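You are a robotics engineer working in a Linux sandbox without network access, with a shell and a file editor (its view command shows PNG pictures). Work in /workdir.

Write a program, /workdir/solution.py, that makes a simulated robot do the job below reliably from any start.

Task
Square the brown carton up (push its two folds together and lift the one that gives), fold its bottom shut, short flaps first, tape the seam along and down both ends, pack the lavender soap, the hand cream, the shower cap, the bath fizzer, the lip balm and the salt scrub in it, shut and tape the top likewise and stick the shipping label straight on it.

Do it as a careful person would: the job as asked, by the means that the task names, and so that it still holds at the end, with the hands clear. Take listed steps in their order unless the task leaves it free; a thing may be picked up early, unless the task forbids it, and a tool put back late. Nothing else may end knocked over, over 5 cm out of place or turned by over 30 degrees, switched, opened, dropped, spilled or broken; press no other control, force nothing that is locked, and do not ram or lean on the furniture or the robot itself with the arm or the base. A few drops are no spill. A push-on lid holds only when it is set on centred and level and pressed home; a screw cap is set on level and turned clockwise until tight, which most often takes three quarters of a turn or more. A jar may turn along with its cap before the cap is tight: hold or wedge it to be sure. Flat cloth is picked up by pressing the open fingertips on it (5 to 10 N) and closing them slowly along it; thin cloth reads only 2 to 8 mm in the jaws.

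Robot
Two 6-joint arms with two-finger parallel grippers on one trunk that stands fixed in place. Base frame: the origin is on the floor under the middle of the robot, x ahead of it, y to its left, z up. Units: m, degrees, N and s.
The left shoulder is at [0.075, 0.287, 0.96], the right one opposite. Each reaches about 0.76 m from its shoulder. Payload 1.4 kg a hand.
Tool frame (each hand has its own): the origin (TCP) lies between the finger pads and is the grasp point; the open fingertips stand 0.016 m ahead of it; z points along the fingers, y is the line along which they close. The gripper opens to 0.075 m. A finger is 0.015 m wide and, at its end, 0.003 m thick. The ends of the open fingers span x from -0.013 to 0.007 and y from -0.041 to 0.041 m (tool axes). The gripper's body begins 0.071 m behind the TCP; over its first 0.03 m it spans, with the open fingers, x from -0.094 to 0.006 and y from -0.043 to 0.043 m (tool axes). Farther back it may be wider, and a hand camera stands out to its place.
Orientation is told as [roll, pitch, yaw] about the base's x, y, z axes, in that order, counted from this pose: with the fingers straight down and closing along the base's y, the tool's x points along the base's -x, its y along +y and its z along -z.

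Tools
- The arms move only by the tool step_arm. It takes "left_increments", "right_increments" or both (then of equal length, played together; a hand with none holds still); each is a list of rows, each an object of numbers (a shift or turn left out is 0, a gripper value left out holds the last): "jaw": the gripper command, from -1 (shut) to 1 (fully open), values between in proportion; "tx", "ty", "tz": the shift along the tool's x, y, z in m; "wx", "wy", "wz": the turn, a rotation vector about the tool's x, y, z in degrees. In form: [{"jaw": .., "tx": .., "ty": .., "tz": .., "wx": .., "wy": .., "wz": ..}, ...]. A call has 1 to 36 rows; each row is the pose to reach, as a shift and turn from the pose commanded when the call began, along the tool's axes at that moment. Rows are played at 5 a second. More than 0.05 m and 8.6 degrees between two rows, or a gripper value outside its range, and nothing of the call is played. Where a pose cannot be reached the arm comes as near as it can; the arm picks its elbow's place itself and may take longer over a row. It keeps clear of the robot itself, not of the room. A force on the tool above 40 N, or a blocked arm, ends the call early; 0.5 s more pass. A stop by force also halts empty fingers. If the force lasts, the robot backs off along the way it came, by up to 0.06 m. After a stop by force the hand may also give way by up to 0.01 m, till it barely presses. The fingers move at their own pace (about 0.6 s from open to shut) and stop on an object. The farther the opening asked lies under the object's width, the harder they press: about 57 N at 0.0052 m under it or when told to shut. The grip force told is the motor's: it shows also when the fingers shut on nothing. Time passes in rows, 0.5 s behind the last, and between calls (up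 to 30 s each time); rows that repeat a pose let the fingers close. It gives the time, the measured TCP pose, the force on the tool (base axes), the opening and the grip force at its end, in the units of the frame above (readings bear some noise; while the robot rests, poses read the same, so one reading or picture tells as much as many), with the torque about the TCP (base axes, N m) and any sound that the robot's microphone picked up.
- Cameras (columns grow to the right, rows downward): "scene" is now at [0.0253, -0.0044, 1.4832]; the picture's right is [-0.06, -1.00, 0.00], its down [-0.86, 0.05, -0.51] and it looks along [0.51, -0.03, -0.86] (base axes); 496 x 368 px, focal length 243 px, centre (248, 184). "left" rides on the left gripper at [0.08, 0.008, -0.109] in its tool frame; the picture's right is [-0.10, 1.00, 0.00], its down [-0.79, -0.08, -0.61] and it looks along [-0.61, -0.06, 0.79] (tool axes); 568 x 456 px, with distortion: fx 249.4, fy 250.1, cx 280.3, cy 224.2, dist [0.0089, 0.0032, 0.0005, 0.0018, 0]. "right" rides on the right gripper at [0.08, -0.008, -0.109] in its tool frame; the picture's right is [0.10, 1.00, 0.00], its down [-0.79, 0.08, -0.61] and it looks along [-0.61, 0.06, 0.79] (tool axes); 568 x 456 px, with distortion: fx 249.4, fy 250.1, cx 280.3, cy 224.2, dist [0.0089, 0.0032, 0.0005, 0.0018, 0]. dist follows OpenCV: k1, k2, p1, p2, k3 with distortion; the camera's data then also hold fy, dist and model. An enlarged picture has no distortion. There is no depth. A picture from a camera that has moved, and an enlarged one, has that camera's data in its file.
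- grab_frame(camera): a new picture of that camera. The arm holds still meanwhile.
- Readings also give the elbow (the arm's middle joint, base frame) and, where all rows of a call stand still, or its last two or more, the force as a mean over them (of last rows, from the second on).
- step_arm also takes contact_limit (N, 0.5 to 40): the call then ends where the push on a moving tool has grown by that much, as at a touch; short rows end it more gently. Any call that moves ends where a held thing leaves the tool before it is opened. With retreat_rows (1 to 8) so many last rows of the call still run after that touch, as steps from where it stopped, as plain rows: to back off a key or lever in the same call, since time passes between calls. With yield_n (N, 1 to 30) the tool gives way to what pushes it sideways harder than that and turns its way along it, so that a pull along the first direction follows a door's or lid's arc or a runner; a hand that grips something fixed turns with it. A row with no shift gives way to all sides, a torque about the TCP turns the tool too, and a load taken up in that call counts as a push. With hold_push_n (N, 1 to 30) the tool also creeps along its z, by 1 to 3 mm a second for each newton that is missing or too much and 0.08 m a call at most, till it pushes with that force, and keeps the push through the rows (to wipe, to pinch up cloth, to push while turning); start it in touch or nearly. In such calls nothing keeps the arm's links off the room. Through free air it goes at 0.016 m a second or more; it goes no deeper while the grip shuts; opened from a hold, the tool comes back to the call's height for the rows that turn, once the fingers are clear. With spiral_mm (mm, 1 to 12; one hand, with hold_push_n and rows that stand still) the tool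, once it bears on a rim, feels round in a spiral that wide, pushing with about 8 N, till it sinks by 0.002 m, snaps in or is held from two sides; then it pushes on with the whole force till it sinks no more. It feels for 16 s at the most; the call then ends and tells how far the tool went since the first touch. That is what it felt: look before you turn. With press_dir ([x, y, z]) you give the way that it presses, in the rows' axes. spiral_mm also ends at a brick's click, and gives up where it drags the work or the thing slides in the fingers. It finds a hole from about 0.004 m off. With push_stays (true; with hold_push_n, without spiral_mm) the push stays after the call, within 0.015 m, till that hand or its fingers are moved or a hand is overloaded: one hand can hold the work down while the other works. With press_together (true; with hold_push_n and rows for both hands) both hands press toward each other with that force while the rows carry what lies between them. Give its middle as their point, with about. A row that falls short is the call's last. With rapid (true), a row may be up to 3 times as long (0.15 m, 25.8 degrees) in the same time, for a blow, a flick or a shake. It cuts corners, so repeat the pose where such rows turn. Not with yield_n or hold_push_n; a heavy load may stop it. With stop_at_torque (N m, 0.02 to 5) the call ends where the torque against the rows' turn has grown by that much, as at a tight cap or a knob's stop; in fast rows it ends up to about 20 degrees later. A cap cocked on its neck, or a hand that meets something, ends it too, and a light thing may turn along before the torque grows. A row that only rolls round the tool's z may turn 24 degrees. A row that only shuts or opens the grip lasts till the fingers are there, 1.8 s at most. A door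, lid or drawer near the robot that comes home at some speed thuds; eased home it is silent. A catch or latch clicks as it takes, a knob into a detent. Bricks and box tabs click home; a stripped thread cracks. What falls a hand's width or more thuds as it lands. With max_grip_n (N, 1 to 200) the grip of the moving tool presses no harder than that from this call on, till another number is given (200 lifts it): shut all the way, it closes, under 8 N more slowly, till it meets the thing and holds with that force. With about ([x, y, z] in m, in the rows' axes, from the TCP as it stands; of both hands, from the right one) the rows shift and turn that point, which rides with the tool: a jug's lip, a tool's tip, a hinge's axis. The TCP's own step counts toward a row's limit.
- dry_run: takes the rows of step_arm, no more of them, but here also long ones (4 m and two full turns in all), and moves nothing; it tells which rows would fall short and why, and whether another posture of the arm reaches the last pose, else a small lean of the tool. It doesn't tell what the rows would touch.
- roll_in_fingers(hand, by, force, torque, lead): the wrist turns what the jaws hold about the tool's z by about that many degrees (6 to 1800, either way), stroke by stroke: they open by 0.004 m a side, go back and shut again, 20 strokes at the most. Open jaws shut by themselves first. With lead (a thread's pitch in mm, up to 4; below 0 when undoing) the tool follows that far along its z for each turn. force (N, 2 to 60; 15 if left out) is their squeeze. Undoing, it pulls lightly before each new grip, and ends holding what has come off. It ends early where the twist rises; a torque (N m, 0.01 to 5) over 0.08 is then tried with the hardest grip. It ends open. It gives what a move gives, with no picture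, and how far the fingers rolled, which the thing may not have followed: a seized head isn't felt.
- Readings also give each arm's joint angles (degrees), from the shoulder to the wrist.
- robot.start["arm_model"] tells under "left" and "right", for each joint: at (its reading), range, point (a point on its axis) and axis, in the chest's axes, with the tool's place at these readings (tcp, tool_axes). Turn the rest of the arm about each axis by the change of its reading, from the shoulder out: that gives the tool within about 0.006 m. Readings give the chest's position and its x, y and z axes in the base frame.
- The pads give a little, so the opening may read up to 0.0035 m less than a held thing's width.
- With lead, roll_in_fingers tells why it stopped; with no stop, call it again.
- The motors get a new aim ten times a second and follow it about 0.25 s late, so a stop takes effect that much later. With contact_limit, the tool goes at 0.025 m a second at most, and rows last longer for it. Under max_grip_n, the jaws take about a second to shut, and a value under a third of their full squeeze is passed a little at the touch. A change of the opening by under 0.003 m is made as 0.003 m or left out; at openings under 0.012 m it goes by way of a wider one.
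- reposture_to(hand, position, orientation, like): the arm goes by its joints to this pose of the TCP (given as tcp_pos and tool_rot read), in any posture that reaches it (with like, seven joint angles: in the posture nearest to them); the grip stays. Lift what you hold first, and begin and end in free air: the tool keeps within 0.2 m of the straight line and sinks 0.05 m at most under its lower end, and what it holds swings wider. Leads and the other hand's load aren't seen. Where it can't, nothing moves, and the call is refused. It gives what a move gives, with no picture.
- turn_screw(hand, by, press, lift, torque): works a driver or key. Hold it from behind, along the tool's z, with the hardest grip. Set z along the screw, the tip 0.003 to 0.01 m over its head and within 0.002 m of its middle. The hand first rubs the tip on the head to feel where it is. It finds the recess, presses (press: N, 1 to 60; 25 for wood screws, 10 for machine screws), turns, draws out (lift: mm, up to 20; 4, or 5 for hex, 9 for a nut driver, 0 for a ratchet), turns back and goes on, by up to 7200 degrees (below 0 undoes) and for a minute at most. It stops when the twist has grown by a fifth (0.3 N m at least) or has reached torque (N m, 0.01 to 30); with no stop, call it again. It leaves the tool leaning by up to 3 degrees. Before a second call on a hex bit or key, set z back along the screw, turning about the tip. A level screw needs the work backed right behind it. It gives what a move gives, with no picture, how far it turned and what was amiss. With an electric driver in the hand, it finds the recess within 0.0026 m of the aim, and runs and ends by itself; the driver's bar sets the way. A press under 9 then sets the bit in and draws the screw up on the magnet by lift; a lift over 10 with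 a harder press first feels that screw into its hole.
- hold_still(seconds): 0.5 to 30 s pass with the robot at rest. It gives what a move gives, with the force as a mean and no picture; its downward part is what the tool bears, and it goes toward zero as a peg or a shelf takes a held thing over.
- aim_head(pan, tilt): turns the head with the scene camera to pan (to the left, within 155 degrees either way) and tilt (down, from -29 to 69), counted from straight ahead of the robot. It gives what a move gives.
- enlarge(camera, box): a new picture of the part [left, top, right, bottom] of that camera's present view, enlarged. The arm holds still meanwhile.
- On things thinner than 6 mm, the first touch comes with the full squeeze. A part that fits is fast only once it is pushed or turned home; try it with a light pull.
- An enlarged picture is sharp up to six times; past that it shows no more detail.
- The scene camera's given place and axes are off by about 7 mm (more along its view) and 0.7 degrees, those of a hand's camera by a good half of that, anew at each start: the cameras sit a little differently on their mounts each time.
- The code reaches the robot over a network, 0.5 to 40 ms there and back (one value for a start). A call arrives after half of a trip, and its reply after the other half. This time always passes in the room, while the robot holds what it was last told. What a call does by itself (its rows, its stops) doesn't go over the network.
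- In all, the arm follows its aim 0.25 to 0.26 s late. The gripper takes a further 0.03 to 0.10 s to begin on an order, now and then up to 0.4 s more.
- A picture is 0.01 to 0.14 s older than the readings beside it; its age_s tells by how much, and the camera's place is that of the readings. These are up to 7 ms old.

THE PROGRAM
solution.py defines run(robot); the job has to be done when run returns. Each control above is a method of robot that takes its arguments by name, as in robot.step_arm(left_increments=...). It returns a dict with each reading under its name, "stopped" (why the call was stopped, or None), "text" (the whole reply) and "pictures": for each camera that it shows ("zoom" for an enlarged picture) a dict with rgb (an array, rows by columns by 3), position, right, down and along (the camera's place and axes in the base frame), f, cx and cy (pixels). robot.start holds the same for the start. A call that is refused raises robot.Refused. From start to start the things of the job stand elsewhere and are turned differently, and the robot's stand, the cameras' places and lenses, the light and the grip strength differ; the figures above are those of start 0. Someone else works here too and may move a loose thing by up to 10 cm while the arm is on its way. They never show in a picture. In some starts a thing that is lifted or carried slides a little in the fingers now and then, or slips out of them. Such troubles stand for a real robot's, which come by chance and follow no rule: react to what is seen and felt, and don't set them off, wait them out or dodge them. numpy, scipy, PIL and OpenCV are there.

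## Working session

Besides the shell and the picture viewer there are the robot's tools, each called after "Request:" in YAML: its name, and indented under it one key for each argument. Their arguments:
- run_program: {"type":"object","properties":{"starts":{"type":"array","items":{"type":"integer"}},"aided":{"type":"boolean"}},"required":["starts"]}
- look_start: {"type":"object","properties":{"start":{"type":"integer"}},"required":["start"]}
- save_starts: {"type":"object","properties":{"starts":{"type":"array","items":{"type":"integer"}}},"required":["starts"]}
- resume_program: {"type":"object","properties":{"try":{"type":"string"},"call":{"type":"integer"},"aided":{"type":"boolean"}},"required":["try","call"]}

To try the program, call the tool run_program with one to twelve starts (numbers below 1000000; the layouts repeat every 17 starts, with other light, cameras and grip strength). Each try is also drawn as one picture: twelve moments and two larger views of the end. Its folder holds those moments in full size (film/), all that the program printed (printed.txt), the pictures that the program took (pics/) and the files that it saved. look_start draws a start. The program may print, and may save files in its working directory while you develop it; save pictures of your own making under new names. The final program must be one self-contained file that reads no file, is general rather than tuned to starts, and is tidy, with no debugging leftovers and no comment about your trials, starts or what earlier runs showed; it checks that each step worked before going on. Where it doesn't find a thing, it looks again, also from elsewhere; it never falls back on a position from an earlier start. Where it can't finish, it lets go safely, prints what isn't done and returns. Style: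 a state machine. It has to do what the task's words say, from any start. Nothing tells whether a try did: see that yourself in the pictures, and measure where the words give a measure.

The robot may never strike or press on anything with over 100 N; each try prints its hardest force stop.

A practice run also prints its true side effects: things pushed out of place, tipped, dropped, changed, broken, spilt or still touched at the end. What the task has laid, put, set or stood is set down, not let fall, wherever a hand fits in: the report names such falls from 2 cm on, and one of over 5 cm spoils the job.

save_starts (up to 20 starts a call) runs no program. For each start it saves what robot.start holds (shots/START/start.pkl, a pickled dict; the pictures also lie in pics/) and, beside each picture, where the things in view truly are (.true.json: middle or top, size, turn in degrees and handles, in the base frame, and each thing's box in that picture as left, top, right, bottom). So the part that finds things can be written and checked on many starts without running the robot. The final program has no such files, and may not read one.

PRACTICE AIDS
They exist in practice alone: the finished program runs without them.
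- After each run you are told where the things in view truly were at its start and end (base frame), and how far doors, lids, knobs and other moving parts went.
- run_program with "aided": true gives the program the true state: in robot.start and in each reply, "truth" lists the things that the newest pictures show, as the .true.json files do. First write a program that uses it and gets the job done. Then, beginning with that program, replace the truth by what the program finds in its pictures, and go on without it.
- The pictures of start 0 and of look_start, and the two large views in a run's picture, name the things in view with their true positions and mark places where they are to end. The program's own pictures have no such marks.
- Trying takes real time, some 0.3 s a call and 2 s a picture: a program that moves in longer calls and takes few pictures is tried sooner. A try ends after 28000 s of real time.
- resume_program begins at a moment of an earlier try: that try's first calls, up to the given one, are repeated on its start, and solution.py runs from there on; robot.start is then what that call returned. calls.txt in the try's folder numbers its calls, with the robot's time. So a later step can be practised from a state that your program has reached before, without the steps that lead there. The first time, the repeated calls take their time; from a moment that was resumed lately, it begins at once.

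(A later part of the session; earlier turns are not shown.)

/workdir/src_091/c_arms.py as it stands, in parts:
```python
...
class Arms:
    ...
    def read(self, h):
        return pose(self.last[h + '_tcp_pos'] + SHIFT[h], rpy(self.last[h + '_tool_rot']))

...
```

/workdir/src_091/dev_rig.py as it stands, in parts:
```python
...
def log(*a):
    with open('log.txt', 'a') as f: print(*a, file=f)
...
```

View /workdir/pics/m.png

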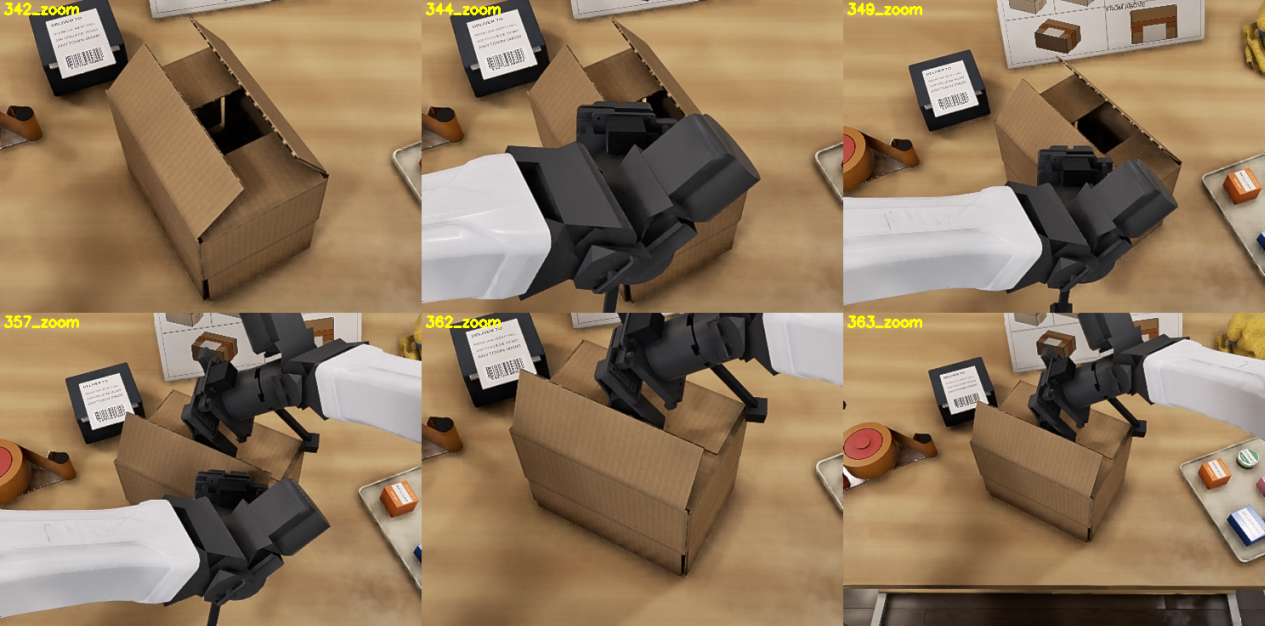

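```bash
cd /workdir/runs; cat > /workdir/dev/shut.py <<'E'
import re,glob,sys
for f in sorted(glob.glob('/workdir/runs/09*/log.txt')+glob.glob('/workdir/runs/08[49]*/log.txt')) if len(sys.argv)<2 else [f'/workdir/runs/{r}/log.txt' for r in sys.argv[1:]]:
    L=open(f).read().split('\n')
    for i,l in enumerate(L):
        if l.startswith('== tape'):
            prev=[x for x in L[:i] if 'see carton' in x][-1]
            sh=[k for k in range(i,min(i+30,len(L))) if '] shut ' in L[k]]
            if len(sh)<2: continue
            nxt=[x for x in L[sh[1]:] if 'see carton' in x][0]
            a=[int(v) for v in prev.split('carton: ')[1].split()[:8]]; b=[int(v) for v in nxt.split('carton: ')[1].split()[:8]]
            print(f.split('/')[-2], 'flaps',a[5],a[7],'d',[b[k]-a[k] for k in range(3)], re.sub(r' w\d+','',L[sh[1]].split('shut ')[1]))
E
python3 /workdir/dev/shut.py
```

```text
084_start18 flaps 47 35 d [3, 0, 1] l [-47  22 184] e[3 1 2] 1d F[-2  1 -8] | r [ 58   0 187] e[ 4 -1  1] 1d F[  0   0 -18]
084_start18 flaps 55 54 d [3, -18, -4] l [-52  16 183] e[-2 -5  1] 1d F[-1  3 -8] | r [ 53  14 197] e[-1 13 11] 3d F[ -4  -4 -11]
084_start18 flaps 47 39 d [0, 0, -1] l [-45  23 111] e[5 2 2] 2d F[ 1 -2 -9] | r [ 55   1 112] e[1 0 0] 1d F[  0   0 -18]
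084_start25 flaps 46 34 d [7, -6, 1] l [-48  19 187] e[ 2 -2  5] 1d F[ 0  0 -7] | r [ 55   5 187] e[1 4 1] 1d F[  0   0 -17]
084_start31 flaps 48 33 d [9, -9, 2] l [-49  18 187] e[ 1 -3  5] 1d F[ 0 -1 -8] | r [ 54   3 185] e[ 0  2 -1] 1d F[  1  -1 -19]
084_start31 flaps 57 53 d [3, -3, 1] l [-47  20 187] e[ 3 -1  5] 1d F[-1  0 -8] | r [ 55   3 186] e[1 2 0] 1d F[  1   0 -19]
084_start31 flaps 50 40 d [2, 0, -1] l [-49  20 109] e[ 1 -1  0] 1d F[-3  1 -6] | r [ 55   3 109] e[ 2  2 -3] 1d F[ -1   2 -19]
084_start31 flaps -3 53 d [11, 6, 0] l [-47  19 112] e[ 3 -2  4] 1d F[-1  2 -4] | r [ 41   0 122] e[-13  -1  10] 3d F[ 10   3 -20]
084_start31 flaps -2 14 d [2, -2, -1] l [-49  18 110] e[ 1 -3  2] 1d F[-1  1 -6] | r [ 57  13 177] e[ 3 12 64] 7d F[4 2 0]
084_start33 flaps 49 38 d [7, -3, 1] l [-49  19 183] e[ 1 -2  1] 1d F[-1 -1 -8] | r [ 51   5 185] e[-3  4 -1] 2d F[  0   1 -18]
084_start33 flaps 50 39 d [3, 1, -1] l [-50  21 107] e[ 0  0 -2] 0d F[ 0  2 -6] | r [ 53   5 112] e[-1  4 -1] 1d F[  1   0 -18]
089_start17 flaps 48 36 d [6, -1, 1] l [-49  20 186] e[ 1 -1  4] 1d F[-1  0 -8] | r [ 54   5 186] e[0 5 0] 2d F[  0   1 -19]
089_start17 flaps 55 53 d [8, -27, -4] l [-49  19 187] e[ 1 -2  5] 1d F[ 0  0 -9] | r [ 61  12 198] e[ 7 11 12] 4d F[ -6  -3 -13]
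089_start17 flaps 44 52 d [11, -25, -4] l [-51  18 186] e[-1 -3  4] 1d F[-1  2 -7] | r [ 57  11 200] e[ 3 10 14] 3d F[ -3  -3 -12]
089_start17 flaps 48 35 d [6, -6, 2] l [-49  17 112] e[ 1 -4  3] 1d F[-1  2 -6] | r [ 52   6 113] e[-2  5  0] 2d F[  0   0 -19]
089_start19 flaps 44 33 d [5, -1, 1] l [-49  22 183] e[1 1 1] 0d F[-1  1 -7] | r [ 55   5 184] e[ 1  4 -2] 1d F[  1  -1 -18]
089_start19 flaps 49 40 d [5, 1, 0] l [-47  24 111] e[3 3 2] 1d F[-1 -1 -9] | r [ 51   7 112] e[-3  6 -1] 2d F[ -1   0 -18]
089_start23 flaps 48 32 d [5, -16, 6] l [-48  19 187] e[ 2 -2  5] 1d F[ 1  0 -8] | r [ 54   4 185] e[ 0  3 -1] 1d F[ -1   0 -19]
090_start26 flaps 48 30 d [4, -3, 1] l [-46  20 186] e[ 4 -1  4] 1d F[ 0  0 -8] | r [ 51   6 185] e[-2  5 -1] 2d F[  0   0 -19]
090_start26 flaps 49 40 d [6, -5, 1] l [-50  19 110] e[ 0 -2  1] 1d F[ 0  4 -4] | r [ 53   5 114] e[-1  4  1] 2d F[ -1   0 -18]
090_start27 flaps 49 33 d [8, -9, 1] l [-50  18 188] e[ 0 -3  6] 1d F[ 0  1 -7] | r [ 55   4 185] e[ 1  3 -1] 1d F[ -1   0 -18]
090_start27 flaps 49 40 d [8, -6, 2] l [-50  18 113] e[ 0 -3  5] 1d F[ 0  1 -8] | r [ 51   5 112] e[-2  5 -1] 2d F[ -1  -1 -17]
090_start28 flaps 47 32 d [5, -3, 1] l [-48  20 183] e[ 2 -1  1] 1d F[ -1  -1 -10] | r [ 55   4 186] e[2 3 0] 1d F[  0   1 -17]
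090_start28 flaps 46 39 d [3, -2, 0] l [-48  21 111] e[2 0 2] 0d F[ 0  0 -7] | r [ 54   5 112] e[ 0  4 -1] 1d F[ -1   0 -18]
091_start24 flaps 45 31 d [3, -16, 7] l [-46  21 187] e[4 0 5] 1d F[-1 -1 -8] | r [ 54   4 185] e[ 0  3 -1] 1d F[ -1   0 -18]
091_start24 flaps 47 39 d [6, -5, 1] l [-49  19 111] e[ 1 -2  3] 1d F[ 0 -2 -9] | r [ 55   4 113] e[1 3 0] 1d F[ -1  -1 -18]
091_start29 flaps 41 40 d [7, -4, 2] l [-44  20 185] e[ 6 -1  3] 1d F[-2  1 -6] | r [ 54   3 186] e[0 2 0] 1d F[ -1   0 -19]
091_start29 flaps 47 40 d [2, -2, 0] l [-49  20 109] e[ 1 -1  0] 0d F[ 0  2 -5] | r [ 55   1 113] e[1 1 0] 1d F[ -1   1 -18]
091_start35 flaps 48 32 d [5, -1, 1] l [-48  22 183] e[2 1 1] 1d F[ 0  0 -9] | r [ 59  -3 187] e[ 5 -4  1] 2d F[ -1   0 -16]
091_start35 flaps 50 39 d [6, -4, 0] l [-51  20 110] e[-1 -1  1] 1d F[ 0  4 -6] | r [ 53   5 112] e[0 4 0] 1d F[  0  -1 -19]
091_start37 flaps 48 36 d [8, -6, 2] l [-47  21 185] e[3 0 3] 1d F[ 0  1 -7] | r [ 55   4 186] e[1 3 0] 1d F[  1   0 -19]
091_start37 flaps 49 39 d [1, 1, 0] l [-47  24 111] e[3 3 2] 1d F[ 0 -1 -8] | r [ 54   3 112] e[1 2 0] 1d F[  2   0 -18]
091_start38 flaps 49 35 d [6, -5, 1] l [-46  19 188] e[ 4 -2  6] 1d F[-2  1 -8] | r [ 54   4 186] e[1 3 0] 1d F[  0   1 -19]
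091_start38 flaps 56 53 d [3, -4, 0] l [-46  20 187] e[ 4 -1  5] 1d F[ 0 -1 -8] | r [ 54   5 188] e[0 4 2] 2d F[  1   1 -18]
091_start38 flaps 49 40 d [3, -3, 1] l [-48  22 109] e[2 1 0] 0d F[-1  5 -5] | r [ 52   2 113] e[-1  2  1] 1d F[  1  -1 -18]
091_start39 flaps 47 32 d [8, -9, 1] l [-48  17 187] e[ 2 -4  5] 1d F[ 0  2 -7] | r [ 54   4 187] e[0 3 1] 1d F[  1  -1 -18]
091_start39 flaps 49 39 d [9, -5, 1] l [-48  17 113] e[ 2 -4  4] 1d F[ 0  0 -8] | r [ 52   5 114] e[-1  4  1] 2d F[  1   0 -17]
091_start40 flaps 49 33 d [19, 10, 21] l [-60  33 166] e[-10  12 -16] 6d F[ 1 -3  0] | r [ 62  -3 183] e[ 8 -4 -3] 3d F[ -3   3 -16]
091_start42 flaps 48 36 d [8, -8, 1] l [-49  19 187] e[ 1 -2  5] 1d F[-1  1 -6] | r [ 54   4 186] e[0 3 0] 1d F[  1   1 -18]
091_start42 flaps 46 39 d [4, -6, 1] l [-49  21 110] e[1 0 1] 1d F[-1  4 -5] | r [ 52   5 113] e[-2  4  0] 1d F[  0   1 -19]
091_start47 flaps 41 39 d [4, 0, 2] l [-47  25 185] e[3 4 3] 2d F[-2  1 -8] | r [ 55   4 185] e[ 2  3 -1] 2d F[  0  -1 -18]
091_start47 flaps 47 40 d [7, -5, 1] l [-49  20 112] e[ 1 -1  3] 1d F[ 0  2 -6] | r [ 57   4 113] e[3 3 0] 1d F[  0   0 -17]
091_start48 flaps 49 36 d [8, -7, 1] l [-49  18 186] e[ 1 -3  4] 1d F[-1  0 -7] | r [ 54   3 186] e[0 2 0] 1d F[  0   1 -18]
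091_start48 flaps 48 41 d [9, -6, 1] l [-50  18 113] e[ 0 -3  5] 1d F[ 0  1 -7] | r [ 52   4 111] e[-1  3 -1] 2d F[ -1   0 -19]
091_start49 flaps 48 30 d [6, -1, 1] l [-47  21 183] e[3 0 1] 1d F[-1  0 -7] | r [ 53   6 186] e[-1  5  0] 2d F[  1   0 -18]
091_start49 flaps 48 39 d [6, -3, 2] l [-48  19 113] e[ 2 -2  4] 1d F[-1  1 -7] | r [ 51   6 112] e[-3  5 -1] 2d F[ -1   0 -18]
091_start50 flaps 47 31 d [1, 2, 0] l [-48  23 181] e[ 2  2 -1] 1d F[-1  1 -7] | r [ 51   4 185] e[-2  3 -1] 2d F[  0   0 -19]
091_start50 flaps 47 38 d [1, 0, 0] l [-51  18 107] e[-1 -3 -2] 1d F[ 0  1 -6] | r [ 52   3 111] e[-1  2 -2] 1d F[  0  -1 -18]
```

```bash
cd /workdir/src; wc -l *.py; ls /workdir/runs | tail -20
```

```text
   211 a_geo.py
   183 b_plan.py
   209 c_arms.py
    26 d_carton.py
   100 dev_rig.py
   243 e_eyes.py
   134 f_fit.py
    76 fake.py
    51 g_shapes.py
   331 h_bench.py
   203 i_square.py
   241 j_flaps.py
   135 k_gun.py
   180 k_tape.py
    90 l_flip.py
    59 lib.py
   118 m_pack.py
    95 n_label.py
   226 o_job.py
     4 x1.py
    15 x2.py
     3 x3.py
    38 x4.py
    14 x5.py
    41 x6.py
     6 x7.py
  3032 total
089_start17
089_start19
089_start22
089_start23
090_start26
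090_start27
090_start28
090_start32
091_start24
091_start29
091_start35
091_start37
091_start38
091_start39
091_start40
091_start42
091_start47
091_start48
091_start49
091_start50
```

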